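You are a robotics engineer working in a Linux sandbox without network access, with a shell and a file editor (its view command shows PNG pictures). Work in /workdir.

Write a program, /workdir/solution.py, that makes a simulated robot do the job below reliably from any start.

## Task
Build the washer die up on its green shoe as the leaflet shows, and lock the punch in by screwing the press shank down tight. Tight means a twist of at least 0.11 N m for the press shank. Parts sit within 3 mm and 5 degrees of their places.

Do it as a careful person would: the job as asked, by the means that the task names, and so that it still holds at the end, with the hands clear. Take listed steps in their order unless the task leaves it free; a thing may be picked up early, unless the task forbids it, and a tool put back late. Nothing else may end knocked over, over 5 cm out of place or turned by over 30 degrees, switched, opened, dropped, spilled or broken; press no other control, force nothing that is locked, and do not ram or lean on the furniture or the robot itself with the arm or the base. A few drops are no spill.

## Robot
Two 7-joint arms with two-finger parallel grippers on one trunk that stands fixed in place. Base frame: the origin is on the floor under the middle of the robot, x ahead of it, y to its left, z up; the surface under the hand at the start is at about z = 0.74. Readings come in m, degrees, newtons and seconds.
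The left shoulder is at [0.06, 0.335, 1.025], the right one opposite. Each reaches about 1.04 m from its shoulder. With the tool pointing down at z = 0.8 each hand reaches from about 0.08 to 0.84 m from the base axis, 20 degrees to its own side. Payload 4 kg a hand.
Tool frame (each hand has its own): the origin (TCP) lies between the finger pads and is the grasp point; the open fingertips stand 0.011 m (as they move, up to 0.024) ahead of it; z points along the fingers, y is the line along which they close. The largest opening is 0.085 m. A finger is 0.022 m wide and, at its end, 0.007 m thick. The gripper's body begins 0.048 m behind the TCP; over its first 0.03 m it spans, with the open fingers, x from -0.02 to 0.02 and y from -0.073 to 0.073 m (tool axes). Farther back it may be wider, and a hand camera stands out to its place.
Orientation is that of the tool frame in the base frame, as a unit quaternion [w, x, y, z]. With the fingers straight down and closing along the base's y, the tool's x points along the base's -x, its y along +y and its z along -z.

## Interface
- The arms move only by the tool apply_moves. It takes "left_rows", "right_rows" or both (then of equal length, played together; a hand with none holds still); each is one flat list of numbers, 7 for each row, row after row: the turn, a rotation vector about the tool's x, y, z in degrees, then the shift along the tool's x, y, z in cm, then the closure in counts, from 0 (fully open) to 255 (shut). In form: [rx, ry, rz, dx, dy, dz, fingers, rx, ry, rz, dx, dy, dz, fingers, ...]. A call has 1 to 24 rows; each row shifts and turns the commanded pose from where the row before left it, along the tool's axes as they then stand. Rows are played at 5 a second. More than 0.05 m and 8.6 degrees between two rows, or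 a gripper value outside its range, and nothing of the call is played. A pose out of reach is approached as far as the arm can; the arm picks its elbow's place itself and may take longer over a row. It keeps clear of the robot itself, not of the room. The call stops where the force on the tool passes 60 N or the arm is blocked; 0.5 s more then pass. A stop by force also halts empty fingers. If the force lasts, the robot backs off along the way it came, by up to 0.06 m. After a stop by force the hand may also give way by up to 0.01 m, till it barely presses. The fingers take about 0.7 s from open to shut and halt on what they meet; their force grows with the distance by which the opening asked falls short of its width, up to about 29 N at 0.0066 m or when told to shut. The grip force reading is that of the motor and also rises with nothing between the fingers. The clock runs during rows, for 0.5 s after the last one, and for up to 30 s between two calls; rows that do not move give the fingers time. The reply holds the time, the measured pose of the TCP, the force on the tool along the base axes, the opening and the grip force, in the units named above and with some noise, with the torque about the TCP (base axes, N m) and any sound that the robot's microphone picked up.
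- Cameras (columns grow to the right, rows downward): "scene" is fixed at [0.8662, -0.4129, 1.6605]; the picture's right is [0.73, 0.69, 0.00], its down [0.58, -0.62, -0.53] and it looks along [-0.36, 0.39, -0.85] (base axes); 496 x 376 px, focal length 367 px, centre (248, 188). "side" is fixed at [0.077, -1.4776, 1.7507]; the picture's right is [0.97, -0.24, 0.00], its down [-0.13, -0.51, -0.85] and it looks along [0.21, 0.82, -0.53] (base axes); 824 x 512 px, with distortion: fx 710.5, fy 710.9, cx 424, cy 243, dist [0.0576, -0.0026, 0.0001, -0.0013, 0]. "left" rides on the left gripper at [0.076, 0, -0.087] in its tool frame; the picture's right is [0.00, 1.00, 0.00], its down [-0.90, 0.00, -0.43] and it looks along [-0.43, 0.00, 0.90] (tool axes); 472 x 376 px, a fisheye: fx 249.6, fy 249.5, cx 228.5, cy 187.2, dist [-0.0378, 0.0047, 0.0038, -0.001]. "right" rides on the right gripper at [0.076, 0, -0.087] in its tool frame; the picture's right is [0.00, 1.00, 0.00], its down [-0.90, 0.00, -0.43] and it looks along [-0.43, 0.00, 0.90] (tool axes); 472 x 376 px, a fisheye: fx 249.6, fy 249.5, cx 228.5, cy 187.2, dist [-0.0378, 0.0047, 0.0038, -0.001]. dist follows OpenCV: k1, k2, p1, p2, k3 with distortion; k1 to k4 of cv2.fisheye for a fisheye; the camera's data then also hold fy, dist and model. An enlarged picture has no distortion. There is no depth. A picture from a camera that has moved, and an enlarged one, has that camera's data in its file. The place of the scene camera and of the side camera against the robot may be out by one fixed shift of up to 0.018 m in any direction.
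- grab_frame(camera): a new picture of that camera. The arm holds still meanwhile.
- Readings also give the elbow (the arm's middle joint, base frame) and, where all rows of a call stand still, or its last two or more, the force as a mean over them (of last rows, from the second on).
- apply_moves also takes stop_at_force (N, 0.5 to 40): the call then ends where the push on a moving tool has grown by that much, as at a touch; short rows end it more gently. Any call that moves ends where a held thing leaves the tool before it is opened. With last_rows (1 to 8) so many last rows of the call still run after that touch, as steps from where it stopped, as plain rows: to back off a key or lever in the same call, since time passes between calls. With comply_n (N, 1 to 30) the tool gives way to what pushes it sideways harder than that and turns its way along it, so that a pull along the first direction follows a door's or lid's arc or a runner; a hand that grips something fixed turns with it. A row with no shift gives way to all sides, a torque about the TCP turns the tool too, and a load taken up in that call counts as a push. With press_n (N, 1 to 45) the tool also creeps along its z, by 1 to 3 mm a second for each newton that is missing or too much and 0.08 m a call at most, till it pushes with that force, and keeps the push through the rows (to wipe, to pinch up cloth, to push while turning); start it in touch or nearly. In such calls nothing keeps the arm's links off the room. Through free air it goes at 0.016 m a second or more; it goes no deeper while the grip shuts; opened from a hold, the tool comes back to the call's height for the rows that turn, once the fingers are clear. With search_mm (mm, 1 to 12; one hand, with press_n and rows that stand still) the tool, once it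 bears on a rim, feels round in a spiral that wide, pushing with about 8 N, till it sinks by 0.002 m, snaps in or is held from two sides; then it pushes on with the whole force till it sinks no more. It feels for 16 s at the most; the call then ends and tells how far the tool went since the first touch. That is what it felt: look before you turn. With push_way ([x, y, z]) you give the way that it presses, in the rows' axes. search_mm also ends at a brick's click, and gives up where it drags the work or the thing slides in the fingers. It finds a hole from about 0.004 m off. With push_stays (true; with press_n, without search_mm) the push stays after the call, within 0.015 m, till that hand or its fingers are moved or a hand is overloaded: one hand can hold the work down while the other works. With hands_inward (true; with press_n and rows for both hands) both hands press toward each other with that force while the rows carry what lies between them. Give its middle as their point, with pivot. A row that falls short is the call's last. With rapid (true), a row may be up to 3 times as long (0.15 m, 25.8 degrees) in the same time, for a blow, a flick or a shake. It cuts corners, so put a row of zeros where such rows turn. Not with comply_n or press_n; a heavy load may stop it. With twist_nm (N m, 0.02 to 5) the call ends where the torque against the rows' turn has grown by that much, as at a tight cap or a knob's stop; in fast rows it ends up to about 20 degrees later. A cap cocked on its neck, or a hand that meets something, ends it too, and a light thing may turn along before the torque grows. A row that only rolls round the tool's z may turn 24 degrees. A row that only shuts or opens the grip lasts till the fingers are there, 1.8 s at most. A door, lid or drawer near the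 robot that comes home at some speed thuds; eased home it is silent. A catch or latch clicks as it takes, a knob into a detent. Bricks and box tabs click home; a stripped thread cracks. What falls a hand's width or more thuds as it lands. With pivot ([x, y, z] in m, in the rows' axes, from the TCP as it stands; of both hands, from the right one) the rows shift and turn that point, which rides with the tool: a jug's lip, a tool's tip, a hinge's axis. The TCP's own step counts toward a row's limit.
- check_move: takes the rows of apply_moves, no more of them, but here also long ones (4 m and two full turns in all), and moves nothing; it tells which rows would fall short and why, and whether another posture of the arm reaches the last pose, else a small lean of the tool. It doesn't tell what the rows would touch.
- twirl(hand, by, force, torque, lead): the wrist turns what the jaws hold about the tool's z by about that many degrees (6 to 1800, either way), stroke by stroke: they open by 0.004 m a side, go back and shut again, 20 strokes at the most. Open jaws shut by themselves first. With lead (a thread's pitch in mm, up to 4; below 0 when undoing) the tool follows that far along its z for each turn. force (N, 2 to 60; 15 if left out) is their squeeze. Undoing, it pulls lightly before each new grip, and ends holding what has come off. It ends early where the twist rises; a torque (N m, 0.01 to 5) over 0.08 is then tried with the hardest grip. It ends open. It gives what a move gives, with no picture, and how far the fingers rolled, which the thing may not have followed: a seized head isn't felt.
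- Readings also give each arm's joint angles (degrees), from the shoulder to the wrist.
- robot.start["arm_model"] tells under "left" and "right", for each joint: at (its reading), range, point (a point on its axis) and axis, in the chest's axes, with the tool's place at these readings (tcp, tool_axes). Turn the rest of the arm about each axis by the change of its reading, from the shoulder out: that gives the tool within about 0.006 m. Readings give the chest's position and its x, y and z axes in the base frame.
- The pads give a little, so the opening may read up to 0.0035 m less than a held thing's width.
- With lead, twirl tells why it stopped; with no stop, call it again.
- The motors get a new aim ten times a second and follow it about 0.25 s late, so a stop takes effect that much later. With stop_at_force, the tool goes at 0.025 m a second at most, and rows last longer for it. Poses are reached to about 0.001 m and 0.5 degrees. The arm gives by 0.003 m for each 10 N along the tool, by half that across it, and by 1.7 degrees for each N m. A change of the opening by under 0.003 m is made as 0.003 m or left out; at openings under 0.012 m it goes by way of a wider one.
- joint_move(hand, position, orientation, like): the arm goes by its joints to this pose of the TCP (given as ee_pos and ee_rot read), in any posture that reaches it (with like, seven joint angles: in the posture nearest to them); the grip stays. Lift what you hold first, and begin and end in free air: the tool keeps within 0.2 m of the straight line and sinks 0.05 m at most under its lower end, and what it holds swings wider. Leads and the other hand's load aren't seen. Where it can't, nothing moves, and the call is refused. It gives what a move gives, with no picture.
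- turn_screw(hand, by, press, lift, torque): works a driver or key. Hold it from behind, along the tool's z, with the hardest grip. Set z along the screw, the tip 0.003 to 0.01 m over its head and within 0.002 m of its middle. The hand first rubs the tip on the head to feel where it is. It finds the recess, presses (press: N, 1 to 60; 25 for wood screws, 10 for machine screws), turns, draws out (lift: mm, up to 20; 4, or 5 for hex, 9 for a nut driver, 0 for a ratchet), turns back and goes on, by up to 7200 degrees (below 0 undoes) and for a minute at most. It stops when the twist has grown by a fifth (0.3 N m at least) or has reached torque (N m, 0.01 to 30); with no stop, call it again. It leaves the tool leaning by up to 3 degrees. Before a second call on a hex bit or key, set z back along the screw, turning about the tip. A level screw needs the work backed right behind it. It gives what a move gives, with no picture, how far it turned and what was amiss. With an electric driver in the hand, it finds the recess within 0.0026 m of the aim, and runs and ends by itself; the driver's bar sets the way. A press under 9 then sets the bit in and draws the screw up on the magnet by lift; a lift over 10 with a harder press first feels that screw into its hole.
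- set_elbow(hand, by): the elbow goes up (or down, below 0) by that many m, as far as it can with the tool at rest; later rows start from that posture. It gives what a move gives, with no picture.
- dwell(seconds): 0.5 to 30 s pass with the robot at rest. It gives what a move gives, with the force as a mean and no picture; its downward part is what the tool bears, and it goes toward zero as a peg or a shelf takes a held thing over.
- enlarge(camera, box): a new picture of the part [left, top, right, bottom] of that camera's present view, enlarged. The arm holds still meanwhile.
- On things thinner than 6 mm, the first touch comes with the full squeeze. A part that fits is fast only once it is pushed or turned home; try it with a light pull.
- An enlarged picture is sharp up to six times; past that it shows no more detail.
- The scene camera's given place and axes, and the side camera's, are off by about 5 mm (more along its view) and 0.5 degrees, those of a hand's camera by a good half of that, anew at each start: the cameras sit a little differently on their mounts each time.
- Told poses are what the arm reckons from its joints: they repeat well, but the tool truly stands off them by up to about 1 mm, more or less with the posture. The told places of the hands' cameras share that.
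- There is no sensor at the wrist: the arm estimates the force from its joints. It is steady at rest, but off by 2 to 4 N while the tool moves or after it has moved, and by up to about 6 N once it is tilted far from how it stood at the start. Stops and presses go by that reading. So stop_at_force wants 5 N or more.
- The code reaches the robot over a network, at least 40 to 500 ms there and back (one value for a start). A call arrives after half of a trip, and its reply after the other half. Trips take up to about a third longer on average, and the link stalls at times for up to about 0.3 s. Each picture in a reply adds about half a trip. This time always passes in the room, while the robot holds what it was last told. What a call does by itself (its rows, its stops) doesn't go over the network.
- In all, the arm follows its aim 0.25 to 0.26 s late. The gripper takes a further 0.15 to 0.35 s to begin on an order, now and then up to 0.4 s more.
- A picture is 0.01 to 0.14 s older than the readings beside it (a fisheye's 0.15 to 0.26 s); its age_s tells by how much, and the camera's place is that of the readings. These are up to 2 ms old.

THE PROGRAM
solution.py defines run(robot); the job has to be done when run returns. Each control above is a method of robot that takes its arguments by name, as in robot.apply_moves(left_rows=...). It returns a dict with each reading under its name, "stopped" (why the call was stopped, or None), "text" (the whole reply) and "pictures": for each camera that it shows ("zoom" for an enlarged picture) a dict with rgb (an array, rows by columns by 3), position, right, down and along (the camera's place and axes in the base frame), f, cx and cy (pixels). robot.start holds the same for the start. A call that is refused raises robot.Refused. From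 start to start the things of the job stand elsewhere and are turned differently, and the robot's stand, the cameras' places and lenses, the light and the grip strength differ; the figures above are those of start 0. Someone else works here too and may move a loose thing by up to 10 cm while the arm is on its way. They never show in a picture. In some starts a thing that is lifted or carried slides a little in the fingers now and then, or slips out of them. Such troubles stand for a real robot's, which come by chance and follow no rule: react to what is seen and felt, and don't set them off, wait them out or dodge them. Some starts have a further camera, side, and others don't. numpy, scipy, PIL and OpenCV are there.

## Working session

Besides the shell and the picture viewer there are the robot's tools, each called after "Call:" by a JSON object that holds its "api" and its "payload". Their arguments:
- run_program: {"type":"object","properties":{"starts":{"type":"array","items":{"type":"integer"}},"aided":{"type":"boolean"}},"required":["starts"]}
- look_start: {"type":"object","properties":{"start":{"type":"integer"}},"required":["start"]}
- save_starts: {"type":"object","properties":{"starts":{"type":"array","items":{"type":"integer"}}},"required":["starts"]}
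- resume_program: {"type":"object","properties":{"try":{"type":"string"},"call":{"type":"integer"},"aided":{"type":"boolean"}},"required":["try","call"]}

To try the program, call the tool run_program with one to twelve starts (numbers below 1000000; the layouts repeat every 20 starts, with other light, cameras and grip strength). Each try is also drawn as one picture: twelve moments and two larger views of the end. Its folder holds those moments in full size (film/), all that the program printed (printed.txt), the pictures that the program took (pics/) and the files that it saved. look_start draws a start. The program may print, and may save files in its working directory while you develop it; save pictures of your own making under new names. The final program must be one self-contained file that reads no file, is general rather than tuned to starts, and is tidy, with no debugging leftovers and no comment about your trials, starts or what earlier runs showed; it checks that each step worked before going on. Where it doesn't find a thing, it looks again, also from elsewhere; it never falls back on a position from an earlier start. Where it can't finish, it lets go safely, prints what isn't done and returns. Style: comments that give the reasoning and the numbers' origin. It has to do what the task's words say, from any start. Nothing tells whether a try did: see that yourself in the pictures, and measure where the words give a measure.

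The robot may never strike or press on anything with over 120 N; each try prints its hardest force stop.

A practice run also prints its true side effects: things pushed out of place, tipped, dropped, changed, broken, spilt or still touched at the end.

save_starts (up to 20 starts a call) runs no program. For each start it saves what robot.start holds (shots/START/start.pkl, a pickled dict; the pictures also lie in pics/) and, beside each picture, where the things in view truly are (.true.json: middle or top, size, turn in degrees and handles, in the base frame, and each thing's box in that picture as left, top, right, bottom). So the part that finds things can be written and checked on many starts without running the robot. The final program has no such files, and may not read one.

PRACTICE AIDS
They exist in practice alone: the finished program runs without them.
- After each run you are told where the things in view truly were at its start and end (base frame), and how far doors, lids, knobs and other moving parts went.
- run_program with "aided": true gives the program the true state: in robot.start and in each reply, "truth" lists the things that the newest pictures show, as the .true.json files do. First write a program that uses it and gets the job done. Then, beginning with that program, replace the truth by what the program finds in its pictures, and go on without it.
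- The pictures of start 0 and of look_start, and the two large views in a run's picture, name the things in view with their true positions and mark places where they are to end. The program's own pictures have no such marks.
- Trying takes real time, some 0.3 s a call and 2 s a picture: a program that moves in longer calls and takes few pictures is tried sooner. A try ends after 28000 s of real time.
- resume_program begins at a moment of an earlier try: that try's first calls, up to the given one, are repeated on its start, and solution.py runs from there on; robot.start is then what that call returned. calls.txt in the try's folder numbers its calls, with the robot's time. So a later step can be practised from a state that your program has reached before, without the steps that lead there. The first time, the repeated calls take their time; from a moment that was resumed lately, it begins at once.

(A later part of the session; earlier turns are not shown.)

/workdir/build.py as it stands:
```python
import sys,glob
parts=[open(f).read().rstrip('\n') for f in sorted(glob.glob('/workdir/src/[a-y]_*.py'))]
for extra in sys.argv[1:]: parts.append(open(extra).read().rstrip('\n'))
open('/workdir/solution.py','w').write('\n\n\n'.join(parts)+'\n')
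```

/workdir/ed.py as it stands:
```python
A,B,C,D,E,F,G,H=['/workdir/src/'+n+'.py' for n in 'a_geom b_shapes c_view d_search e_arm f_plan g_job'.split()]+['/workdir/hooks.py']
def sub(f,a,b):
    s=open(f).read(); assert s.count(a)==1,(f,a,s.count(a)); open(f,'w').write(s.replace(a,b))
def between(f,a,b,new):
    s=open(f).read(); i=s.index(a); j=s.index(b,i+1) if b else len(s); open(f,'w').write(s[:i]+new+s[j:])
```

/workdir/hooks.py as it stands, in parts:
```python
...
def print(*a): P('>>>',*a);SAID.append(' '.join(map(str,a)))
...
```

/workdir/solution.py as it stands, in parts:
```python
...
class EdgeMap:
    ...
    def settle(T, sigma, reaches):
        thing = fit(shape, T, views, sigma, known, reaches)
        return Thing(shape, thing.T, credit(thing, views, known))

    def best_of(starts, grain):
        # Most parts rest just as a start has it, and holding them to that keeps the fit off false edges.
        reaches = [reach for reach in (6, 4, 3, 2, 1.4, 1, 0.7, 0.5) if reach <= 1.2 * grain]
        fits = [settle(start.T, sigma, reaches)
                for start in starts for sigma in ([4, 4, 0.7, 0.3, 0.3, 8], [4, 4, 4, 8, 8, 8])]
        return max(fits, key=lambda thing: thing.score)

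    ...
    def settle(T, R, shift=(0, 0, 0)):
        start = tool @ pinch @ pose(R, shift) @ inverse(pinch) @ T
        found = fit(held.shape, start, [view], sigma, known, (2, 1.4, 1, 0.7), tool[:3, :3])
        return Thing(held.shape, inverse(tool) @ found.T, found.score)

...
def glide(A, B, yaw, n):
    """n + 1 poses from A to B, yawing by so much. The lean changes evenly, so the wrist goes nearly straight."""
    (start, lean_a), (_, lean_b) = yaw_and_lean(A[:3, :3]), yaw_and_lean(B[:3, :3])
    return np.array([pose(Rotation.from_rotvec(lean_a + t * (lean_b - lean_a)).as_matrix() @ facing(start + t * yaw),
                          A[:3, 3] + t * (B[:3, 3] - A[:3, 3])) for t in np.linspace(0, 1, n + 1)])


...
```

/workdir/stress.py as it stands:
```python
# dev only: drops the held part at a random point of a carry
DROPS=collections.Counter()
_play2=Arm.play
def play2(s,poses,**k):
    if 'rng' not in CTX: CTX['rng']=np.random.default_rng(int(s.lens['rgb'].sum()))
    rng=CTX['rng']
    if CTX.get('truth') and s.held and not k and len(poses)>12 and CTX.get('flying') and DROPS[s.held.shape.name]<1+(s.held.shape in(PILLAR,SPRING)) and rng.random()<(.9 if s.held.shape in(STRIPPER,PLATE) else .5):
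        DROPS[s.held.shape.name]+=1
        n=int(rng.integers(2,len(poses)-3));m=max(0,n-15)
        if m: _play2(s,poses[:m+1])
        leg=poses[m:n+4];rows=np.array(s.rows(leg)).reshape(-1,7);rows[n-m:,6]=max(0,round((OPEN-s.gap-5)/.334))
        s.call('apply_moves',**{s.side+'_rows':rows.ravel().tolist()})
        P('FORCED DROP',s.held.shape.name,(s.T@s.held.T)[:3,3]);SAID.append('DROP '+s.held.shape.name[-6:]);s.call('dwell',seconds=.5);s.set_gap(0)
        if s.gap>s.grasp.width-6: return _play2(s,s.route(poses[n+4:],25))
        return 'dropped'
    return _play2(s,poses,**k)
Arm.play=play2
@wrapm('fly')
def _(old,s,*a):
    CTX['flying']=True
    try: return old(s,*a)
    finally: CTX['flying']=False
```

View /workdir/runs/031_start102/film.png

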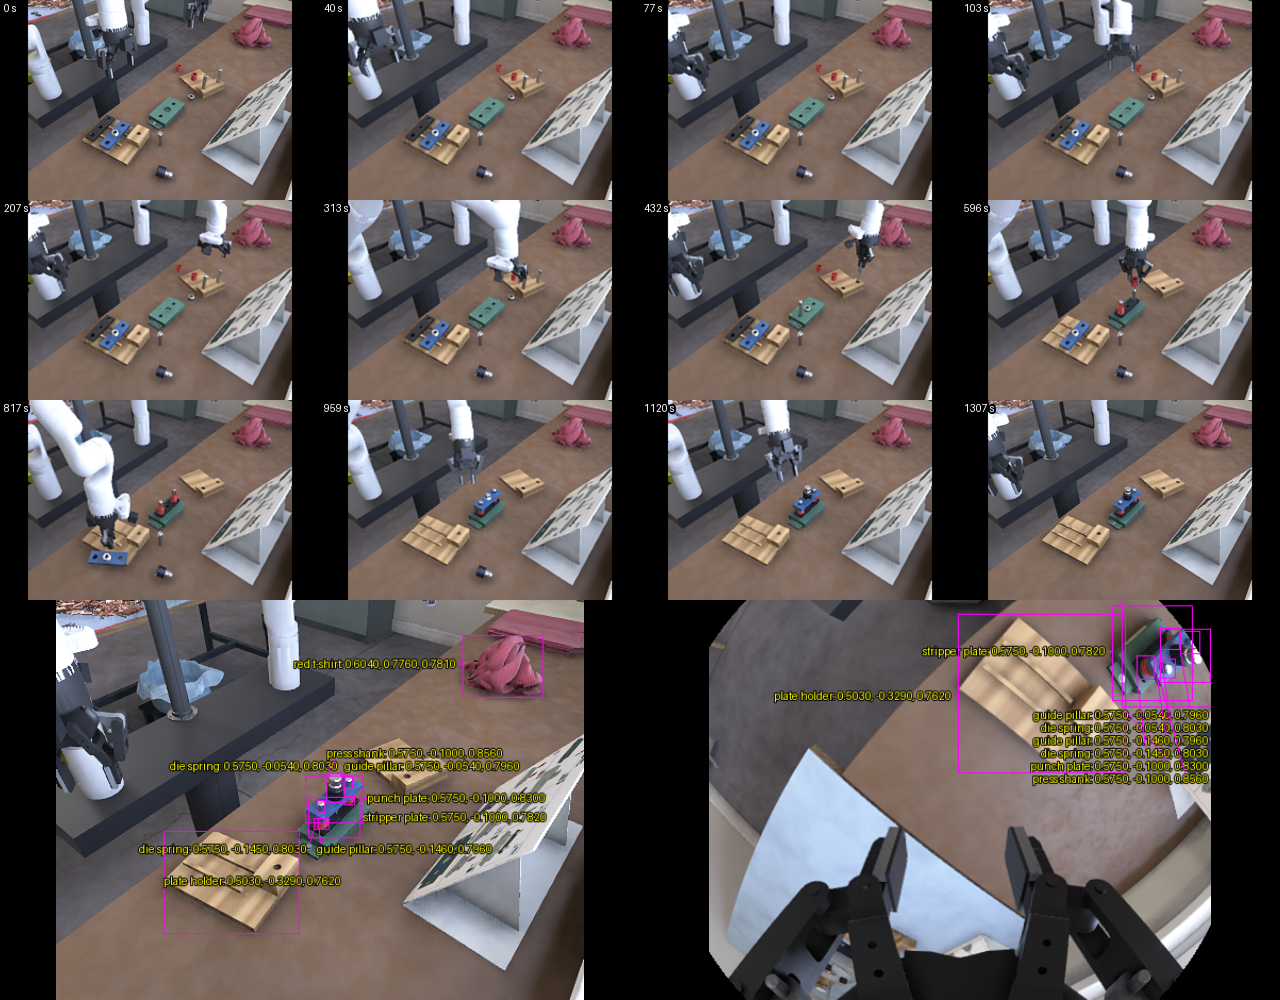

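```bash
cd /workdir && python3 - <<'EOF'
import glob,cv2,numpy as np
ims=[]
for s in range(100,110):
    f=sorted(glob.glob(f'runs/031_start{s}/pics/*zoom*.png'))[-1]
    im=cv2.resize(cv2.imread(f),(320,320),interpolation=cv2.INTER_AREA);cv2.putText(im,str(s),(4,18),0,.6,(0,255,255),2);ims.append(im)
cv2.imwrite('v/m.png',np.vstack([np.hstack(ims[:5]),np.hstack(ims[5:])]))
EOF
grep -h twirl runs/029_start6[0-3]/log.txt | cut -c1-330
```

```text
[ 843.7]     twirl right [525.1 -49.4 871.3] F [ 1.2  0.4 -0.7] [  55.   46.   44.   82.  -34.   65. -173.] fingers rolled: 970.0 strokes: 6
[ 921.1]     twirl right [525.  -49.7 869.1] F [1.3 1.1 1.1] [ 37.  41.  10.  81.  -8.  59. -32.] fingers rolled: 479.0 strokes: 5 stopped: the twist at the wrist rose to the torque asked for
[ 918.2]     twirl left [575.1  50.7 870.4] F [-1.6  1.  -0.5] [  8.  54. -45.  68.  37.  72. 166.] fingers rolled: 840.0 strokes: 6
[1009.9]     twirl left [575.2  49.4 868.1] F [-1.5  2.3 -0.4] [ 14.  50. -30.  68.  25.  68.  99.] fingers rolled: 582.0 strokes: 5 stopped: the twist at the wrist rose to the torque asked for
[1088.8]     twirl right [575.3 -99.7 872.3] F [1.8 1.3 0.1] [  46.   48.   41.   77.  -31.   67. -168.] fingers rolled: 930.0 strokes: 6
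[1174.4]     twirl right [ 575.1 -100.1  869.1] F [ 2.1  0.9 -1.1] [ 33.  43.  17.  77. -13.  61. -68.] fingers rolled: 506.0 strokes: 5 stopped: the twist at the wrist rose to the torque asked for
[ 984.0]     twirl left [426.6 -50.5 867.3] F [-1.3  0.  -0.2] [ 17.  53. -58.  83.  46.  69. 167.] fingers rolled: 930.0 strokes: 6
[1078.1]     twirl left [425.1 -50.9 866. ] F [-0.4  0.1  0.4] [41. 40. -9. 85.  8. 56.  1.] fingers rolled: 509.0 strokes: 6 stopped: the twist at the wrist rose to the torque asked for
```

View /workdir/v/m.png

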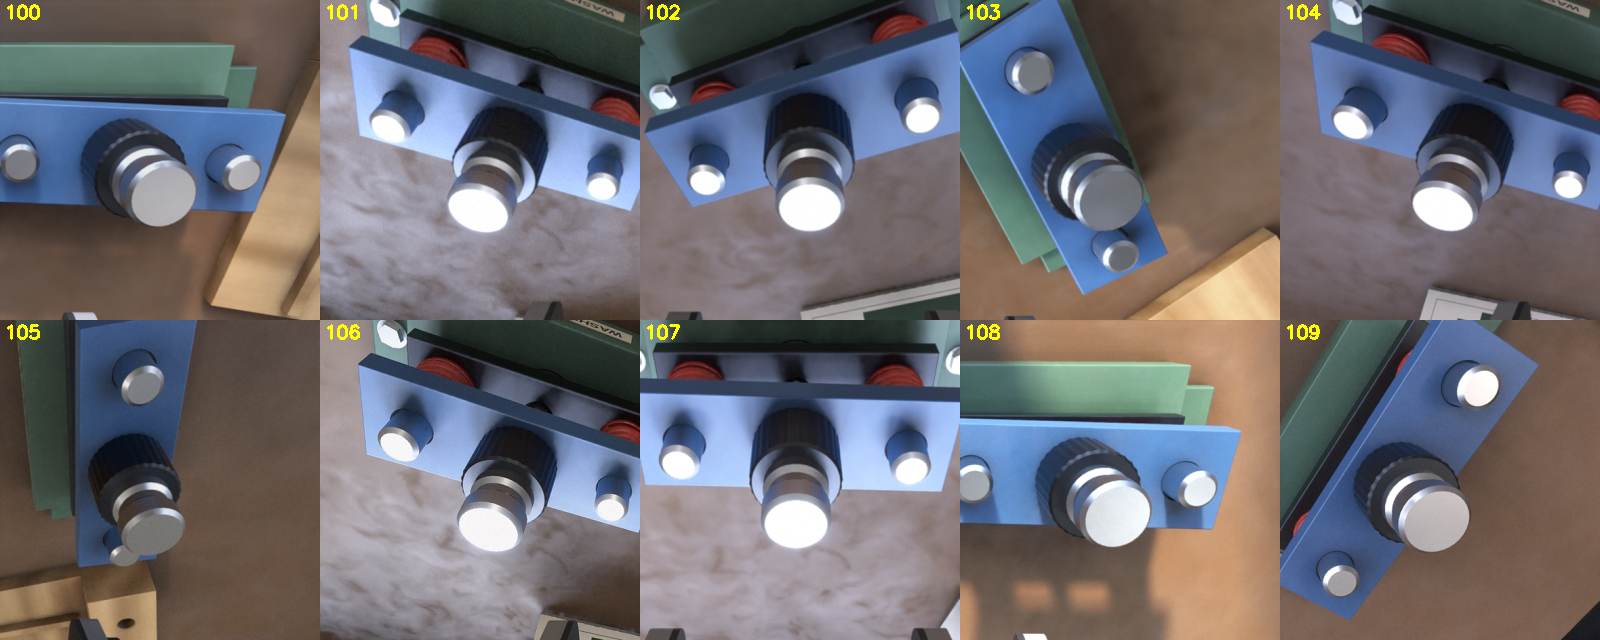

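Call:
{"api": "run_program", "payload": {"starts": [110,111,112,113,114,115,116,117,118,119]}}

```text
start 110: the program ran to its end; ended at 1429 s after 578 calls; force stops 0; side effects: none; picture: runs/032_start110/film.png
truly, at the start (base frame, m): guide pillar middle [0.514, 0.285, 0.801], turned -105.0 degrees; die spring middle [0.607, 0.137, 0.756], turned -128.0 degrees; guide pillar middle [0.492, 0.2, 0.801], turned -105.0 degrees; die spring middle [0.346, -0.048, 0.756], turned 82.0 degrees; die ring middle [0.295, 0.128, 0.75], turned -66.0 degrees; stripper plate middle [0.368, -0.32, 0.768], turned -62.0 degrees; punch plate middle [0.432, -0.286, 0.774], turned -62.0 degrees; piercing punch middle [0.578, -0.046, 0.774], turned 154.0 degrees; press shank middle [0.418, -0.115, 0.758], turned 2.0 degrees; pillar holder middle [0.439, 0.259, 0.76], turned -105.0 degrees; washer die leaflet middle [0.775, 0.296, 0.873], turned -89.0 degrees; plate holder middle [0.432, -0.286, 0.762], turned -62.0 degrees
truly, at the end (base frame, m): guide pillar middle [0.475, 0.046, 0.796], turned -180.0 degrees; die spring middle [0.475, 0.046, 0.803], turned -88.0 degrees; guide pillar middle [0.475, -0.046, 0.796], turned -112.0 degrees; die spring middle [0.475, -0.045, 0.803], turned 153.0 degrees; die ring middle [0.475, 0.0, 0.767], turned -59.0 degrees; stripper plate middle [0.475, 0.0, 0.782], turned -90.0 degrees; punch plate middle [0.475, 0.0, 0.83], turned 89.0 degrees; piercing punch middle [0.475, 0.0, 0.818], turned 177.0 degrees; press shank middle [0.475, 0.0, 0.856], turned 80.0 degrees; plate holder middle [0.432, -0.286, 0.762], turned -62.0 degrees; pillar holder middle [0.439, 0.259, 0.76], turned -105.0 degrees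; washer die leaflet middle [0.775, 0.296, 0.873], turned -89.0 degrees
Trying again: the fingers shut to 0 mm on a part 30 mm wide.
Trying again: the part slipped out of the fingers.
The washer die is built up and its press shank is tight.

start 111: the program ran to its end; ended at 1151 s after 550 calls; force stops 0; side effects: none; picture: runs/032_start111/film.png
truly, at the start (base frame, m): guide pillar middle [0.515, 0.395, 0.801], turned -66.0 degrees; die spring middle [0.476, 0.315, 0.77], turned -151.0 degrees; guide pillar middle [0.551, 0.315, 0.801], turned -66.0 degrees; die spring middle [0.485, 0.047, 0.756], turned -117.0 degrees; die ring middle [0.261, 0.133, 0.75], turned -178.0 degrees; stripper plate middle [0.295, -0.141, 0.768], turned -101.0 degrees; punch plate middle [0.366, -0.155, 0.774], turned -101.0 degrees; piercing punch middle [0.599, -0.252, 0.774], turned -70.0 degrees; press shank middle [0.411, -0.264, 0.762], turned -100.0 degrees; pillar holder middle [0.473, 0.328, 0.76], turned -66.0 degrees; plate holder middle [0.366, -0.155, 0.762], turned -101.0 degrees; washer die leaflet middle [0.751, 0.179, 0.873], turned -76.0 degrees
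truly, at the end (base frame, m): guide pillar middle [0.425, 0.096, 0.796], turned -79.0 degrees; die spring middle [0.425, 0.097, 0.803], turned -143.0 degrees; guide pillar middle [0.424, 0.004, 0.796], turned -157.0 degrees; die spring middle [0.424, 0.004, 0.803], turned -129.0 degrees; die ring middle [0.425, 0.05, 0.767], turned 32.0 degrees; stripper plate middle [0.425, 0.05, 0.782], turned -90.0 degrees; punch plate middle [0.425, 0.05, 0.83], turned -91.0 degrees; piercing punch middle [0.425, 0.05, 0.818], turned 169.0 degrees; press shank middle [0.425, 0.05, 0.856], turned 130.0 degrees; pillar holder middle [0.473, 0.328, 0.76], turned -66.0 degrees
Trying again: the part slipped out of the fingers.
Trying again: the part slipped out of the fingers.
The washer die is built up and its press shank is tight.

start 112: the program ran to its end; ended at 1075 s after 516 calls; force stops 0; side effects: none; picture: runs/032_start112/film.png
truly, at the start (base frame, m): guide pillar middle [0.61, 0.269, 0.801], turned -97.0 degrees; die spring middle [0.334, 0.033, 0.756], turned -175.0 degrees; guide pillar middle [0.6, 0.182, 0.801], turned -97.0 degrees; die spring middle [0.308, 0.081, 0.756], turned -166.0 degrees; die ring middle [0.571, 0.054, 0.75], turned 54.0 degrees; stripper plate middle [0.347, -0.234, 0.768], turned -68.0 degrees; punch plate middle [0.414, -0.207, 0.774], turned -68.0 degrees; piercing punch middle [0.525, -0.049, 0.774], turned -168.0 degrees; press shank middle [0.593, -0.191, 0.758], turned -84.0 degrees; pillar holder middle [0.54, 0.233, 0.76], turned -97.0 degrees; plate holder middle [0.414, -0.207, 0.762], turned -68.0 degrees; washer die leaflet middle [0.827, 0.288, 0.873], turned -92.0 degrees
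truly, at the end (base frame, m): guide pillar middle [0.475, 0.096, 0.796], turned -64.0 degrees; die spring middle [0.475, 0.005, 0.803], turned -145.0 degrees; guide pillar middle [0.475, 0.004, 0.796], turned -68.0 degrees; die spring middle [0.475, 0.097, 0.803], turned 76.0 degrees; die ring middle [0.475, 0.05, 0.767], turned -136.0 degrees; stripper plate middle [0.475, 0.051, 0.782], turned -89.0 degrees; punch plate middle [0.475, 0.051, 0.83], turned -90.0 degrees; piercing punch middle [0.475, 0.051, 0.818], turned -177.0 degrees; press shank middle [0.475, 0.051, 0.856], turned -143.0 degrees; pillar holder middle [0.539, 0.234, 0.76], turned -97.0 degrees; plate holder middle [0.414, -0.207, 0.762], turned -68.0 degrees
Trying again: the die spring is no longer where it was.
The washer die is built up and its press shank is tight.

start 113: the program ran to its end; ended at 1024 s after 490 calls; force stops 0; side effects: none; picture: runs/032_start113/film.png
truly, at the start (base frame, m): guide pillar middle [0.407, 0.23, 0.801], turned -79.0 degrees; die spring middle [0.589, 0.087, 0.756], turned 70.0 degrees; guide pillar middle [0.424, 0.143, 0.801], turned -79.0 degrees; die spring middle [0.262, 0.044, 0.756], turned -86.0 degrees; die ring middle [0.559, 0.167, 0.75], turned -124.0 degrees; stripper plate middle [0.327, -0.306, 0.768], turned -90.0 degrees; punch plate middle [0.399, -0.306, 0.774], turned -90.0 degrees; piercing punch middle [0.539, -0.194, 0.774], turned -179.0 degrees; press shank middle [0.523, -0.271, 0.758], turned 92.0 degrees; pillar holder middle [0.351, 0.174, 0.76], turned -79.0 degrees; washer die leaflet middle [0.756, 0.123, 0.873], turned -89.0 degrees; plate holder middle [0.399, -0.306, 0.762], turned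 -90.0 degrees
truly, at the end (base frame, m): guide pillar middle [0.426, -0.004, 0.796], turned 165.0 degrees; die spring middle [0.425, -0.004, 0.803], turned -90.0 degrees; guide pillar middle [0.424, -0.096, 0.796], turned 77.0 degrees; die spring middle [0.424, -0.095, 0.803], turned -86.0 degrees; die ring middle [0.425, -0.05, 0.767], turned 97.0 degrees; stripper plate middle [0.425, -0.05, 0.782], turned -90.0 degrees; punch plate middle [0.425, -0.05, 0.83], turned -92.0 degrees; piercing punch middle [0.425, -0.05, 0.818], turned -161.0 degrees; press shank middle [0.425, -0.05, 0.856], turned 26.0 degrees; plate holder middle [0.399, -0.306, 0.762], turned -90.0 degrees; pillar holder middle [0.351, 0.174, 0.76], turned -79.0 degrees
The washer die is built up and its press shank is tight.

start 114: the program ran to its end; ended at 1355 s after 617 calls; force stops 0; side effects: none; picture: runs/032_start114/film.png
truly, at the start (base frame, m): guide pillar middle [0.416, 0.158, 0.801], turned -94.0 degrees; die spring middle [0.533, 0.223, 0.756], turned 75.0 degrees; guide pillar middle [0.409, 0.071, 0.801], turned -94.0 degrees; die spring middle [0.263, -0.135, 0.756], turned 11.0 degrees; die ring middle [0.478, 0.001, 0.755], turned -72.0 degrees; stripper plate middle [0.314, -0.357, 0.768], turned -90.0 degrees; punch plate middle [0.386, -0.357, 0.774], turned -90.0 degrees; piercing punch middle [0.52, -0.371, 0.774], turned 103.0 degrees; press shank middle [0.526, -0.49, 0.758], turned -32.0 degrees; plate holder middle [0.386, -0.357, 0.762], turned -90.0 degrees; pillar holder middle [0.346, 0.119, 0.76], turned -94.0 degrees; washer die leaflet middle [0.799, 0.041, 0.873], turned -96.0 degrees
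truly, at the end (base frame, m): guide pillar middle [0.425, -0.054, 0.796], turned -149.0 degrees; die spring middle [0.424, -0.054, 0.803], turned 140.0 degrees; guide pillar middle [0.425, -0.146, 0.796], turned -82.0 degrees; die spring middle [0.425, -0.146, 0.803], turned 27.0 degrees; die ring middle [0.425, -0.1, 0.767], turned -60.0 degrees; stripper plate middle [0.425, -0.1, 0.782], turned -90.0 degrees; punch plate middle [0.425, -0.1, 0.83], turned -90.0 degrees; piercing punch middle [0.425, -0.1, 0.818], turned -8.0 degrees; press shank middle [0.425, -0.1, 0.856], turned 23.0 degrees; plate holder middle [0.386, -0.357, 0.762], turned -90.0 degrees; red t-shirt middle [0.454, 0.776, 0.781], its own corners (two of the hem, then the upper outer ends) [[0.319, 0.82, 0.742], [0.455, 0.794, 0.741], [0.369, 0.7, 0.743], [0.385, 0.855, 0.741]], the middle of its top edge [0.594, 0.767, 0.749], 13% lying open
Trying again: the die ring is no longer where it was.
The washer die is built up and its press shank is tight.

start 115: the program ran to its end; ended at 1030 s after 466 calls; force stops 0; side effects: none; picture: runs/032_start115/film.png
truly, at the start (base frame, m): guide pillar middle [0.556, 0.252, 0.801], turned -95.0 degrees; die spring middle [0.65, 0.243, 0.756], turned -34.0 degrees; guide pillar middle [0.548, 0.164, 0.801], turned -95.0 degrees; die spring middle [0.644, -0.086, 0.756], turned -153.0 degrees; die ring middle [0.6, 0.064, 0.75], turned -28.0 degrees; stripper plate middle [0.404, -0.226, 0.768], turned -112.0 degrees; punch plate middle [0.471, -0.253, 0.774], turned -112.0 degrees; piercing punch middle [0.75, -0.235, 0.774], turned -1.0 degrees; press shank middle [0.646, -0.401, 0.758], turned 154.0 degrees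; plate holder middle [0.471, -0.253, 0.762], turned -112.0 degrees; pillar holder middle [0.486, 0.214, 0.76], turned -95.0 degrees; washer die leaflet middle [0.857, 0.178, 0.873], turned -72.0 degrees
truly, at the end (base frame, m): guide pillar middle [0.525, -0.004, 0.796], turned 101.0 degrees; die spring middle [0.524, -0.004, 0.803], turned -87.0 degrees; guide pillar middle [0.525, -0.096, 0.796], turned -34.0 degrees; die spring middle [0.526, -0.095, 0.803], turned 127.0 degrees; die ring middle [0.525, -0.05, 0.767], turned 4.0 degrees; stripper plate middle [0.525, -0.05, 0.782], turned -89.0 degrees; punch plate middle [0.525, -0.05, 0.83], turned -90.0 degrees; piercing punch middle [0.525, -0.05, 0.818], turned -56.0 degrees; press shank middle [0.525, -0.05, 0.856], turned -25.0 degrees; plate holder middle [0.471, -0.253, 0.762], turned -112.0 degrees; pillar holder middle [0.486, 0.214, 0.76], turned -95.0 degrees
The washer die is built up and its press shank is tight.

start 116: the program ran to its end; ended at 1018 s after 498 calls; force stops 0; side effects: none; picture: runs/032_start116/film.png
truly, at the start (base frame, m): guide pillar middle [0.694, 0.11, 0.801], turned -128.0 degrees; die spring middle [0.446, -0.108, 0.756], turned 170.0 degrees; guide pillar middle [0.64, 0.041, 0.801], turned -128.0 degrees; die spring middle [0.385, 0.005, 0.756], turned 125.0 degrees; die ring middle [0.623, 0.183, 0.764], turned 88.0 degrees; stripper plate middle [0.44, -0.224, 0.768], turned -128.0 degrees; punch plate middle [0.497, -0.268, 0.774], turned -128.0 degrees; piercing punch middle [0.646, -0.09, 0.774], turned 18.0 degrees; press shank middle [0.585, -0.207, 0.758], turned 174.0 degrees; pillar holder middle [0.615, 0.117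, 0.76], turned -128.0 degrees; plate holder middle [0.497, -0.268, 0.762], turned -128.0 degrees; washer die leaflet middle [0.873, 0.12, 0.873], turned -83.0 degrees
truly, at the end (base frame, m): guide pillar middle [0.525, -0.004, 0.796], turned -90.0 degrees; die spring middle [0.525, -0.095, 0.803], turned 149.0 degrees; guide pillar middle [0.525, -0.096, 0.796], turned -90.0 degrees; die spring middle [0.525, -0.003, 0.803], turned 54.0 degrees; die ring middle [0.525, -0.05, 0.767], turned 60.0 degrees; stripper plate middle [0.525, -0.049, 0.782], turned -90.0 degrees; punch plate middle [0.525, -0.05, 0.83], turned -91.0 degrees; piercing punch middle [0.525, -0.049, 0.818], turned -45.0 degrees; press shank middle [0.525, -0.05, 0.856], turned -87.0 degrees; plate holder middle [0.497, -0.268, 0.762], turned -128.0 degrees
The washer die is built up and its press shank is tight.

start 117: the program ran to its end; ended at 1110 s after 521 calls; force stops 0; side effects: none; picture: runs/032_start117/film.png
truly, at the start (base frame, m): guide pillar middle [0.656, 0.389, 0.801], turned -97.0 degrees; die spring middle [0.705, 0.117, 0.756], turned -137.0 degrees; guide pillar middle [0.646, 0.301, 0.801], turned -97.0 degrees; die spring middle [0.555, -0.021, 0.756], turned -93.0 degrees; die ring middle [0.515, 0.441, 0.756], turned -139.0 degrees; stripper plate middle [0.447, -0.159, 0.768], turned -80.0 degrees; punch plate middle [0.518, -0.146, 0.774], turned -80.0 degrees; piercing punch middle [0.797, -0.034, 0.774], turned -31.0 degrees; press shank middle [0.735, -0.157, 0.758], turned 7.0 degrees; plate holder middle [0.518, -0.146, 0.762], turned -80.0 degrees; pillar holder middle [0.586, 0.353, 0.76], turned -97.0 degrees
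truly, at the end (base frame, m): guide pillar middle [0.575, 0.146, 0.796], turned -179.0 degrees; die spring middle [0.575, 0.145, 0.803], turned -108.0 degrees; guide pillar middle [0.575, 0.054, 0.796], turned -112.0 degrees; die spring middle [0.575, 0.053, 0.803], turned -110.0 degrees; die ring middle [0.575, 0.1, 0.767], turned 67.0 degrees; stripper plate middle [0.575, 0.1, 0.782], turned -89.0 degrees; punch plate middle [0.575, 0.099, 0.83], turned -90.0 degrees; piercing punch middle [0.575, 0.099, 0.818], turned 32.0 degrees; press shank middle [0.575, 0.099, 0.856], turned -21.0 degrees; pillar holder middle [0.585, 0.353, 0.76], turned -97.0 degrees
The washer die is built up and its press shank is tight.

start 118: the program ran to its end; ended at 1052 s after 510 calls; force stops 0; side effects: none; picture: runs/032_start118/film.png
truly, at the start (base frame, m): guide pillar middle [0.536, 0.224, 0.801], turned -120.0 degrees; die spring middle [0.559, 0.082, 0.756], turned -99.0 degrees; guide pillar middle [0.492, 0.148, 0.801], turned -120.0 degrees; die spring middle [0.504, 0.09, 0.756], turned 171.0 degrees; die ring middle [0.261, 0.078, 0.75], turned -142.0 degrees; stripper plate middle [0.311, -0.22, 0.768], turned -120.0 degrees; punch plate middle [0.373, -0.256, 0.774], turned -120.0 degrees; piercing punch middle [0.49, -0.129, 0.748], turned -130.0 degrees; press shank middle [0.569, -0.142, 0.758], turned -116.0 degrees; plate holder middle [0.373, -0.256, 0.762], turned -120.0 degrees; pillar holder middle [0.457, 0.218, 0.76], turned -120.0 degrees; washer die leaflet middle [0.759, 0.274, 0.873], turned -101.0 degrees
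truly, at the end (base frame, m): guide pillar middle [0.425, 0.046, 0.796], turned 12.0 degrees; die spring middle [0.425, 0.045, 0.803], turned -105.0 degrees; guide pillar middle [0.425, -0.046, 0.796], turned -156.0 degrees; die spring middle [0.424, -0.046, 0.803], turned 121.0 degrees; die ring middle [0.425, 0.0, 0.767], turned -4.0 degrees; stripper plate middle [0.425, 0.0, 0.782], turned -89.0 degrees; punch plate middle [0.424, 0.0, 0.83], turned -90.0 degrees; piercing punch middle [0.424, 0.0, 0.818], turned 175.0 degrees; press shank middle [0.424, 0.0, 0.856], turned -76.0 degrees; plate holder middle [0.373, -0.256, 0.762], turned -120.0 degrees; pillar holder middle [0.457, 0.219, 0.76], turned -120.0 degrees; washer die leaflet middle [0.759, 0.274, 0.873], turned -101.0 degrees
The washer die is built up and its press shank is tight.

start 119: the program ran to its end; ended at 1034 s after 475 calls; force stops 0; side effects: none; picture: runs/032_start119/film.png
truly, at the start (base frame, m): guide pillar middle [0.6, 0.175, 0.801], turned -99.0 degrees; die spring middle [0.351, 0.005, 0.756], turned -25.0 degrees; guide pillar middle [0.586, 0.088, 0.801], turned -99.0 degrees; die spring middle [0.636, -0.066, 0.756], turned -46.0 degrees; die ring middle [0.681, 0.131, 0.75], turned 53.0 degrees; stripper plate middle [0.438, -0.337, 0.768], turned -83.0 degrees; punch plate middle [0.51, -0.329, 0.774], turned -83.0 degrees; piercing punch middle [0.549, -0.211, 0.774], turned 8.0 degrees; press shank middle [0.648, -0.376, 0.758], turned -148.0 degrees; pillar holder middle [0.528, 0.142, 0.76], turned -99.0 degrees; plate holder middle [0.51, -0.329, 0.762], turned -83.0 degrees; washer die leaflet middle [0.859, 0.236, 0.873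], turned -95.0 degrees
truly, at the end (base frame, m): guide pillar middle [0.525, -0.004, 0.796], turned -90.0 degrees; die spring middle [0.524, -0.004, 0.803], turned -20.0 degrees; guide pillar middle [0.525, -0.096, 0.796], turned -67.0 degrees; die spring middle [0.525, -0.097, 0.803], turned -108.0 degrees; die ring middle [0.525, -0.05, 0.767], turned 22.0 degrees; stripper plate middle [0.525, -0.05, 0.782], turned -89.0 degrees; punch plate middle [0.525, -0.05, 0.83], turned -89.0 degrees; piercing punch middle [0.525, -0.05, 0.818], turned 32.0 degrees; press shank middle [0.525, -0.05, 0.856], turned -58.0 degrees; plate holder middle [0.51, -0.329, 0.762], turned -83.0 degrees
The washer die is built up and its press shank is tight.
```

```bash
cd /workdir && python3 - <<'EOF'
import glob,cv2,numpy as np
ims=[]
for s in range(110,120):
    f=sorted(glob.glob(f'runs/032_start{s}/pics/*zoom*.png'))[-1]
    im=cv2.resize(cv2.imread(f),(320,320),interpolation=cv2.INTER_AREA);cv2.putText(im,str(s),(4,18),0,.6,(0,255,255),2);ims.append(im)
cv2.imwrite('v/m.png',np.vstack([np.hstack(ims[:5]),np.hstack(ims[5:])]))
EOF
grep -nEi "start|trial|\brun\b|runs|debug|todo|open\(|pickle|truth|print\(" solution.py | cut -c1-170
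python3 - <<'EOF'
import ast,re
src=open('/workdir/solution.py').read();t=ast.parse(src)
names=set()
for n in ast.walk(t):
    if isinstance(n,(ast.FunctionDef,ast.ClassDef)): names.add(n.name)
for n in t.body:
    if isinstance(n,ast.Assign):
        for x in ast.walk(n.targets[0]):
            if isinstance(x,ast.Name): names.add(x.id)
print('used once:',[n for n in names if len(re.findall(r'\b'+n+r'\b',src))<2])
EOF
```

```text
696:    def best_of(starts, grain):
697:        # Most parts rest just as a start has it, and holding them to that keeps the fit off false edges.
699:        fits = [settle(start.T, sigma, reaches)
700:                for start in starts for sigma in ([4, 4, 0.7, 0.3, 0.3, 8], [4, 4, 4, 8, 8, 8])]
727:        # Glints on steel make edges, too; fresh starts round about get the fit off them.
758:        start = pose(shoe.T[:3, :3], [*(shoe.T[:2, 3] + first[:2]), TABLE_Z])
760:        found = fit(SHOE, start, views, [10, 10, 0.7, 0.01, 0.01, 5], reaches=(4, 3, 2, 1.4, 1, 0.7, 0.5),
772:        start = tool @ pinch @ pose(R, shift) @ inverse(pinch) @ T
773:        found = fit(held.shape, start, [view], sigma, known, (2, 1.4, 1, 0.7), tool[:3, :3])
836:    (start, lean_a), (_, lean_b) = yaw_and_lean(A[:3, :3]), yaw_and_lean(B[:3, :3])
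837:    return np.array([pose(Rotation.from_rotvec(lean_a + t * (lean_b - lean_a)).as_matrix() @ facing(start + t * yaw),
930:            trial = glide(A, B, yaw, 8)
931:            degrees = 8 * max(map(twist_between, trial, trial[1:]))
1077:    starts, bound, best = twins(part.shape, part.T, True), 30, None
1083:        pick = cost + floor < bound and easiest(arm, grasp, starts @ grasp.T, things, bound - cost - floor)
1181:        readings = dict(robot.start)
1536:            print(f"Trying again: {mishap}.")
1582:            # The thread takes four turns, and up to one more to find its start.
1585:            print(f"Trying again: {mishap}.")
1602:def run(robot):
1610:        print("The washer die is built up and its press shank is tight.")
1613:        print(f"Stopped, as {why}. Parts not fitted: {unfitted}. The press shank is not known to be tight.")
used once: ['run']
```

View /workdir/v/m.png

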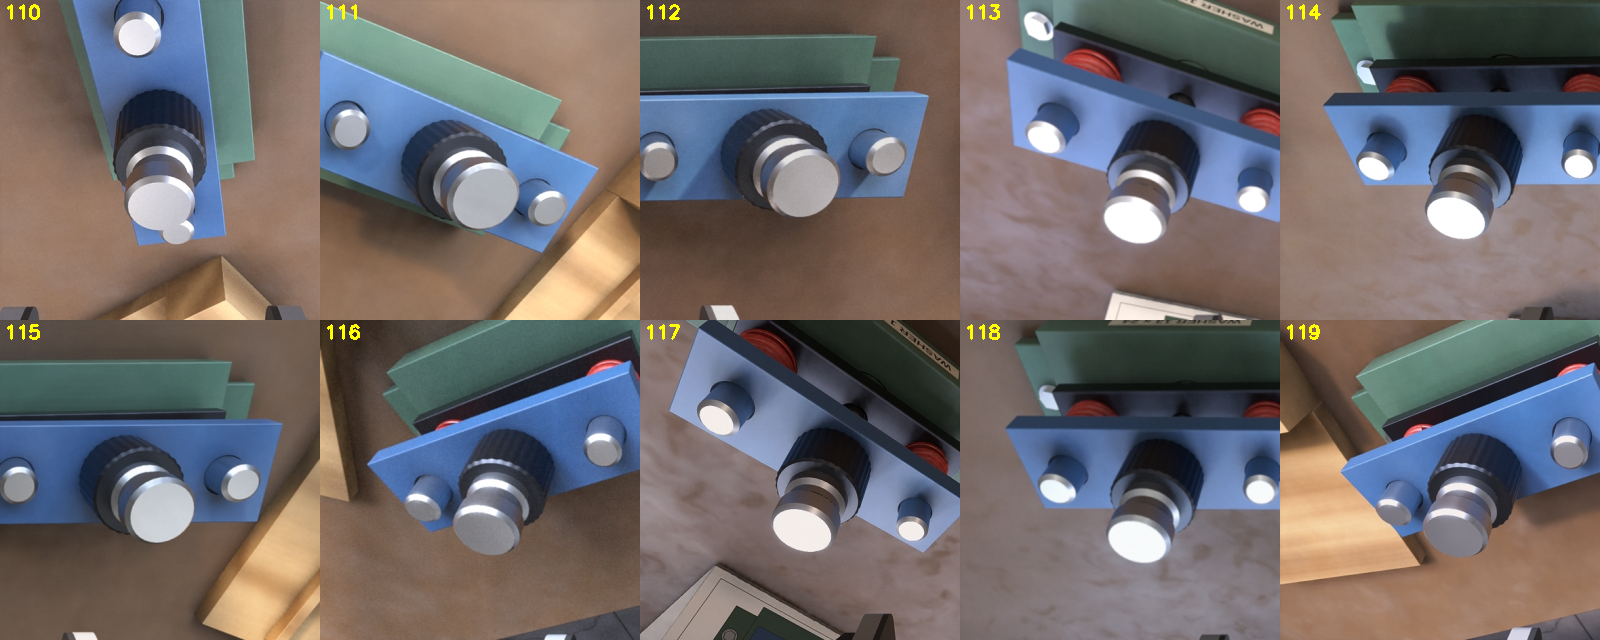

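```bash
cd /workdir && cp solution.py solution_032.bak && cat > /tmp/e1.py <<'EOF'
from ed import *
sub(D,"""    def best_of(starts, grain):
        # Most parts rest just as a start has it, and holding them to that keeps the fit off false edges.""","""    def best_of(seeds, grain):
        # Most parts have just the height and tilt of their seed; holding them to that keeps the fit off false edges.""")
sub(D,"""        fits = [settle(start.T, sigma, reaches)
                for start in starts for sigma""","""        fits = [settle(seed.T, sigma, reaches)
                for seed in seeds for sigma""")
sub(D,"fresh starts round about","fresh seeds round about")
sub(E,"""            trial = glide(A, B, yaw, 8)
            degrees = 8 * max(map(twist_between, trial, trial[1:]))""","""            coarse = glide(A, B, yaw, 8)
            degrees = 8 * max(map(twist_between, coarse, coarse[1:]))""")
EOF
PYTHONPATH=. python3 /tmp/e1.py; awk 'length>120 {print FILENAME": "FNR}' src/*.py; python3 build.py hooks.py stress.py
```

```text
(no output)
```

Call:
{"api": "run_program", "payload": {"starts": [64,69,70,71,72,73], "aided": true}}

```text
start 64: the program ran to its end; ended at 1837 s after 801 calls; force stops 0; side effects: none; picture: runs/033_start64/film.png
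truly, at the start (base frame, m): guide pillar middle [0.494, 0.229, 0.801], turned -82.0 degrees; die spring middle [0.686, 0.215, 0.756], turned 115.0 degrees; guide pillar middle [0.507, 0.142, 0.801], turned -82.0 degrees; die spring middle [0.644, -0.026, 0.756], turned -73.0 degrees; die ring middle [0.343, 0.083, 0.75], turned 159.0 degrees; stripper plate middle [0.45, -0.244, 0.768], turned -85.0 degrees; punch plate middle [0.522, -0.238, 0.774], turned -85.0 degrees; piercing punch middle [0.639, -0.102, 0.774], turned -101.0 degrees; press shank middle [0.659, -0.264, 0.765], turned 13.0 degrees; plate holder middle [0.522, -0.238, 0.762], turned -85.0 degrees; pillar holder middle [0.435, 0.176, 0.76], turned -82.0 degrees
truly, at the end (base frame, m): guide pillar middle [0.524, -0.046, 0.796], turned -112.0 degrees; die spring middle [0.525, 0.046, 0.803], turned -149.0 degrees; guide pillar middle [0.525, 0.046, 0.796], turned -180.0 degrees; die spring middle [0.524, -0.046, 0.803], turned -115.0 degrees; die ring middle [0.525, 0.0, 0.767], turned 168.0 degrees; stripper plate middle [0.525, 0.0, 0.782], turned -90.0 degrees; punch plate middle [0.525, -0.001, 0.83], turned -91.0 degrees; piercing punch middle [0.525, -0.001, 0.818], turned -74.0 degrees; press shank middle [0.525, -0.001, 0.856], turned -6.0 degrees; plate holder middle [0.522, -0.239, 0.762], turned -85.0 degrees; pillar holder middle [0.435, 0.176, 0.76], turned -82.0 degrees
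slip. | slip. | DROP pillar | slip. | DROP  plate | slip. | DROP spring | slip. | DROP spring | slip. | DROP  plate | slip. | DROP  shank | slip. | DONE. | END t=1837 cpu=363

start 69: the program ran to its end; ended at 2429 s after 907 calls; force stops 0; side effects: none; picture: runs/033_start69/film.png
truly, at the start (base frame, m): guide pillar middle [0.514, 0.315, 0.801], turned -83.0 degrees; die spring middle [0.619, 0.015, 0.756], turned 155.0 degrees; guide pillar middle [0.525, 0.228, 0.801], turned -83.0 degrees; die spring middle [0.384, -0.044, 0.756], turned -80.0 degrees; die ring middle [0.45, 0.178, 0.75], turned -179.0 degrees; stripper plate middle [0.314, -0.195, 0.768], turned -91.0 degrees; punch plate middle [0.386, -0.195, 0.774], turned -91.0 degrees; piercing punch middle [0.598, -0.154, 0.774], turned 175.0 degrees; press shank middle [0.631, -0.27, 0.758], turned -46.0 degrees; pillar holder middle [0.454, 0.263, 0.76], turned -83.0 degrees; plate holder middle [0.386, -0.195, 0.762], turned -91.0 degrees; washer die leaflet middle [0.773, 0.141, 0.873], turned -94.0 degrees
truly, at the end (base frame, m): guide pillar middle [0.475, 0.046, 0.796], turned 2.0 degrees; die spring middle [0.619, 0.015, 0.756], turned 155.0 degrees; guide pillar middle [0.475, -0.046, 0.796], turned -170.0 degrees; die spring middle [0.384, -0.044, 0.756], turned -80.0 degrees; die ring middle [0.475, 0.0, 0.767], turned 160.0 degrees; stripper plate middle [0.074, -0.175, 0.066], turned -159.0 degrees; punch plate middle [0.385, -0.196, 0.774], turned -91.0 degrees; piercing punch middle [0.598, -0.154, 0.774], turned 175.0 degrees; press shank middle [0.631, -0.27, 0.758], turned -46.0 degrees; pillar holder middle [0.454, 0.263, 0.76], turned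 -83.0 degrees; plate holder middle [0.386, -0.195, 0.762], turned -91.0 degrees
DROP e ring | slip. | DROP pillar | slip. | DROP pillar | slip. | DROP  plate | slip. | drag stripper plate | Stopped, as the stripper plate can't be found. Parts not fitted: stripper plate, die spring, die spring, punch plate, piercing punch, press shank. The press shank is not known to be tight. | END t=2429 cpu=1107

start 70: the program ran to its end; ended at 2147 s after 890 calls; force stops 0; side effects: none; picture: runs/033_start70/film.png
truly, at the start (base frame, m): guide pillar middle [0.514, 0.285, 0.801], turned -105.0 degrees; die spring middle [0.607, 0.137, 0.756], turned -128.0 degrees; guide pillar middle [0.492, 0.2, 0.801], turned -105.0 degrees; die spring middle [0.346, -0.048, 0.756], turned 82.0 degrees; die ring middle [0.295, 0.128, 0.75], turned -66.0 degrees; stripper plate middle [0.368, -0.32, 0.768], turned -62.0 degrees; punch plate middle [0.432, -0.286, 0.774], turned -62.0 degrees; piercing punch middle [0.578, -0.045, 0.774], turned 154.0 degrees; press shank middle [0.419, -0.115, 0.758], turned 3.0 degrees; pillar holder middle [0.439, 0.259, 0.76], turned -105.0 degrees; plate holder middle [0.432, -0.286, 0.762], turned -62.0 degrees; washer die leaflet middle [0.775, 0.296, 0.873], turned -89.0 degrees
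truly, at the end (base frame, m): guide pillar middle [0.475, 0.046, 0.796], turned -44.0 degrees; die spring middle [0.475, 0.047, 0.803], turned -144.0 degrees; guide pillar middle [0.475, -0.045, 0.796], turned -112.0 degrees; die spring middle [0.475, -0.046, 0.803], turned 121.0 degrees; die ring middle [0.475, 0.0, 0.767], turned 58.0 degrees; stripper plate middle [0.475, 0.0, 0.782], turned -89.0 degrees; punch plate middle [0.475, 0.001, 0.83], turned -91.0 degrees; piercing punch middle [0.475, 0.001, 0.818], turned 165.0 degrees; press shank middle [0.475, 0.001, 0.856], turned 30.0 degrees; plate holder middle [0.432, -0.286, 0.762], turned -62.0 degrees; pillar holder middle [0.439, 0.259, 0.76], turned -105.0 degrees; washer die leaflet middle [0.775, 0.296, 0.873], turned -89.0 degrees
DROP e ring | slip. | slip. | DROP  plate | slip. | drag stripper plate | the fingers shut to 0 mm on a part 29 mm wide. | DROP spring | slip. | the arm fell short. | DROP spring | DROP  plate | slip. | the press shank is no longer where it was. | DROP  shank | slip. | DONE. | END t=2147 cpu=461

start 71: the program ran to its end; ended at 1615 s after 694 calls; force stops 0; side effects: none; picture: runs/033_start71/film.png
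truly, at the start (base frame, m): guide pillar middle [0.515, 0.395, 0.801], turned -66.0 degrees; die spring middle [0.476, 0.315, 0.77], turned -151.0 degrees; guide pillar middle [0.551, 0.315, 0.801], turned -66.0 degrees; die spring middle [0.485, 0.047, 0.756], turned -117.0 degrees; die ring middle [0.261, 0.133, 0.75], turned -178.0 degrees; stripper plate middle [0.295, -0.141, 0.768], turned -101.0 degrees; punch plate middle [0.366, -0.155, 0.774], turned -101.0 degrees; piercing punch middle [0.599, -0.252, 0.774], turned -70.0 degrees; press shank middle [0.411, -0.264, 0.762], turned -100.0 degrees; pillar holder middle [0.473, 0.328, 0.76], turned -66.0 degrees; plate holder middle [0.366, -0.155, 0.762], turned -101.0 degrees; washer die leaflet middle [0.751, 0.179, 0.873], turned -76.0 degrees
truly, at the end (base frame, m): guide pillar middle [0.425, 0.096, 0.796], turned -115.0 degrees; die spring middle [0.424, 0.096, 0.803], turned 143.0 degrees; guide pillar middle [0.425, 0.004, 0.796], turned 45.0 degrees; die spring middle [0.425, 0.005, 0.803], turned -140.0 degrees; die ring middle [0.425, 0.05, 0.767], turned -129.0 degrees; stripper plate middle [0.425, 0.05, 0.782], turned -89.0 degrees; punch plate middle [0.425, 0.051, 0.83], turned -90.0 degrees; piercing punch middle [0.425, 0.05, 0.818], turned 133.0 degrees; press shank middle [0.425, 0.051, 0.856], turned 139.0 degrees; pillar holder middle [0.473, 0.328, 0.76], turned -66.0 degrees; plate holder middle [0.366, -0.155, 0.762], turned -101.0 degrees
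truly, parts that move: right window handle turns from 0 (shut) to 90 (open) degrees: 0 at the start, 0 to 0 on the way, 0 at the end
the fingers shut to 0 mm on a part 30 mm wide. | DROP  plate | slip. | DROP  plate | slip. | DROP  shank | slip. | DONE. | END t=1615 cpu=418

start 72: the program ran to its end; ended at 1208 s after 537 calls; force stops 0; side effects: none; picture: runs/033_start72/film.png
truly, at the start (base frame, m): guide pillar middle [0.611, 0.269, 0.801], turned -97.0 degrees; die spring middle [0.334, 0.033, 0.756], turned -175.0 degrees; guide pillar middle [0.6, 0.182, 0.801], turned -97.0 degrees; die spring middle [0.308, 0.081, 0.756], turned -166.0 degrees; die ring middle [0.571, 0.054, 0.75], turned 54.0 degrees; stripper plate middle [0.347, -0.234, 0.768], turned -68.0 degrees; punch plate middle [0.414, -0.207, 0.774], turned -68.0 degrees; piercing punch middle [0.525, -0.049, 0.774], turned -168.0 degrees; press shank middle [0.593, -0.192, 0.758], turned -84.0 degrees; pillar holder middle [0.54, 0.233, 0.76], turned -97.0 degrees; plate holder middle [0.414, -0.207, 0.762], turned -68.0 degrees; washer die leaflet middle [0.827, 0.288, 0.873], turned -92.0 degrees
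truly, at the end (base frame, m): guide pillar middle [0.475, 0.096, 0.796], turned -118.0 degrees; die spring middle [0.475, 0.005, 0.803], turned 37.0 degrees; guide pillar middle [0.475, 0.004, 0.796], turned -68.0 degrees; die spring middle [0.474, 0.097, 0.803], turned 151.0 degrees; die ring middle [0.475, 0.05, 0.767], turned 25.0 degrees; stripper plate middle [0.475, 0.05, 0.782], turned -89.0 degrees; punch plate middle [0.475, 0.05, 0.83], turned -90.0 degrees; piercing punch middle [0.475, 0.051, 0.818], turned -165.0 degrees; press shank middle [0.475, 0.05, 0.856], turned 147.0 degrees; pillar holder middle [0.54, 0.233, 0.76], turned -97.0 degrees; plate holder middle [0.414, -0.207, 0.762], turned -68.0 degrees
DROP  plate | slip. | DROP  plate | slip. | DONE. | END t=1208 cpu=283

start 73: the program ran to its end; ended at 2095 s after 970 calls; force stops 0; side effects: none; picture: runs/033_start73/film.png
truly, at the start (base frame, m): guide pillar middle [0.407, 0.23, 0.801], turned -79.0 degrees; die spring middle [0.589, 0.087, 0.756], turned 70.0 degrees; guide pillar middle [0.424, 0.143, 0.801], turned -79.0 degrees; die spring middle [0.262, 0.044, 0.756], turned -86.0 degrees; die ring middle [0.559, 0.167, 0.75], turned -124.0 degrees; stripper plate middle [0.327, -0.306, 0.768], turned -90.0 degrees; punch plate middle [0.399, -0.306, 0.774], turned -90.0 degrees; piercing punch middle [0.539, -0.194, 0.774], turned -179.0 degrees; press shank middle [0.523, -0.271, 0.758], turned 92.0 degrees; plate holder middle [0.399, -0.306, 0.762], turned -90.0 degrees; pillar holder middle [0.351, 0.174, 0.76], turned -79.0 degrees; washer die leaflet middle [0.756, 0.123, 0.873], turned -89.0 degrees
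truly, at the end (base frame, m): guide pillar middle [0.425, -0.004, 0.796], turned -45.0 degrees; die spring middle [0.425, -0.005, 0.803], turned 21.0 degrees; guide pillar middle [0.425, -0.096, 0.796], turned 0.0 degrees; die spring middle [0.425, -0.096, 0.803], turned -135.0 degrees; die ring middle [0.425, -0.05, 0.767], turned 47.0 degrees; stripper plate middle [0.425, -0.05, 0.782], turned -90.0 degrees; punch plate middle [0.425, -0.05, 0.83], turned -91.0 degrees; piercing punch middle [0.425, -0.05, 0.818], turned -155.0 degrees; press shank middle [0.425, -0.05, 0.856], turned -158.0 degrees; plate holder middle [0.399, -0.306, 0.762], turned -90.0 degrees; pillar holder middle [0.351, 0.174, 0.76], turned -79.0 degrees
slip. | DROP e ring | slip. | DROP pillar | slip. | DROP  plate | slip. | DROP  plate | slip. | drag punch plate | slip. | DROP  punch | slip. | the piercing punch won't go in. | DROP  shank | slip. | DONE. | END t=2095 cpu=546
```

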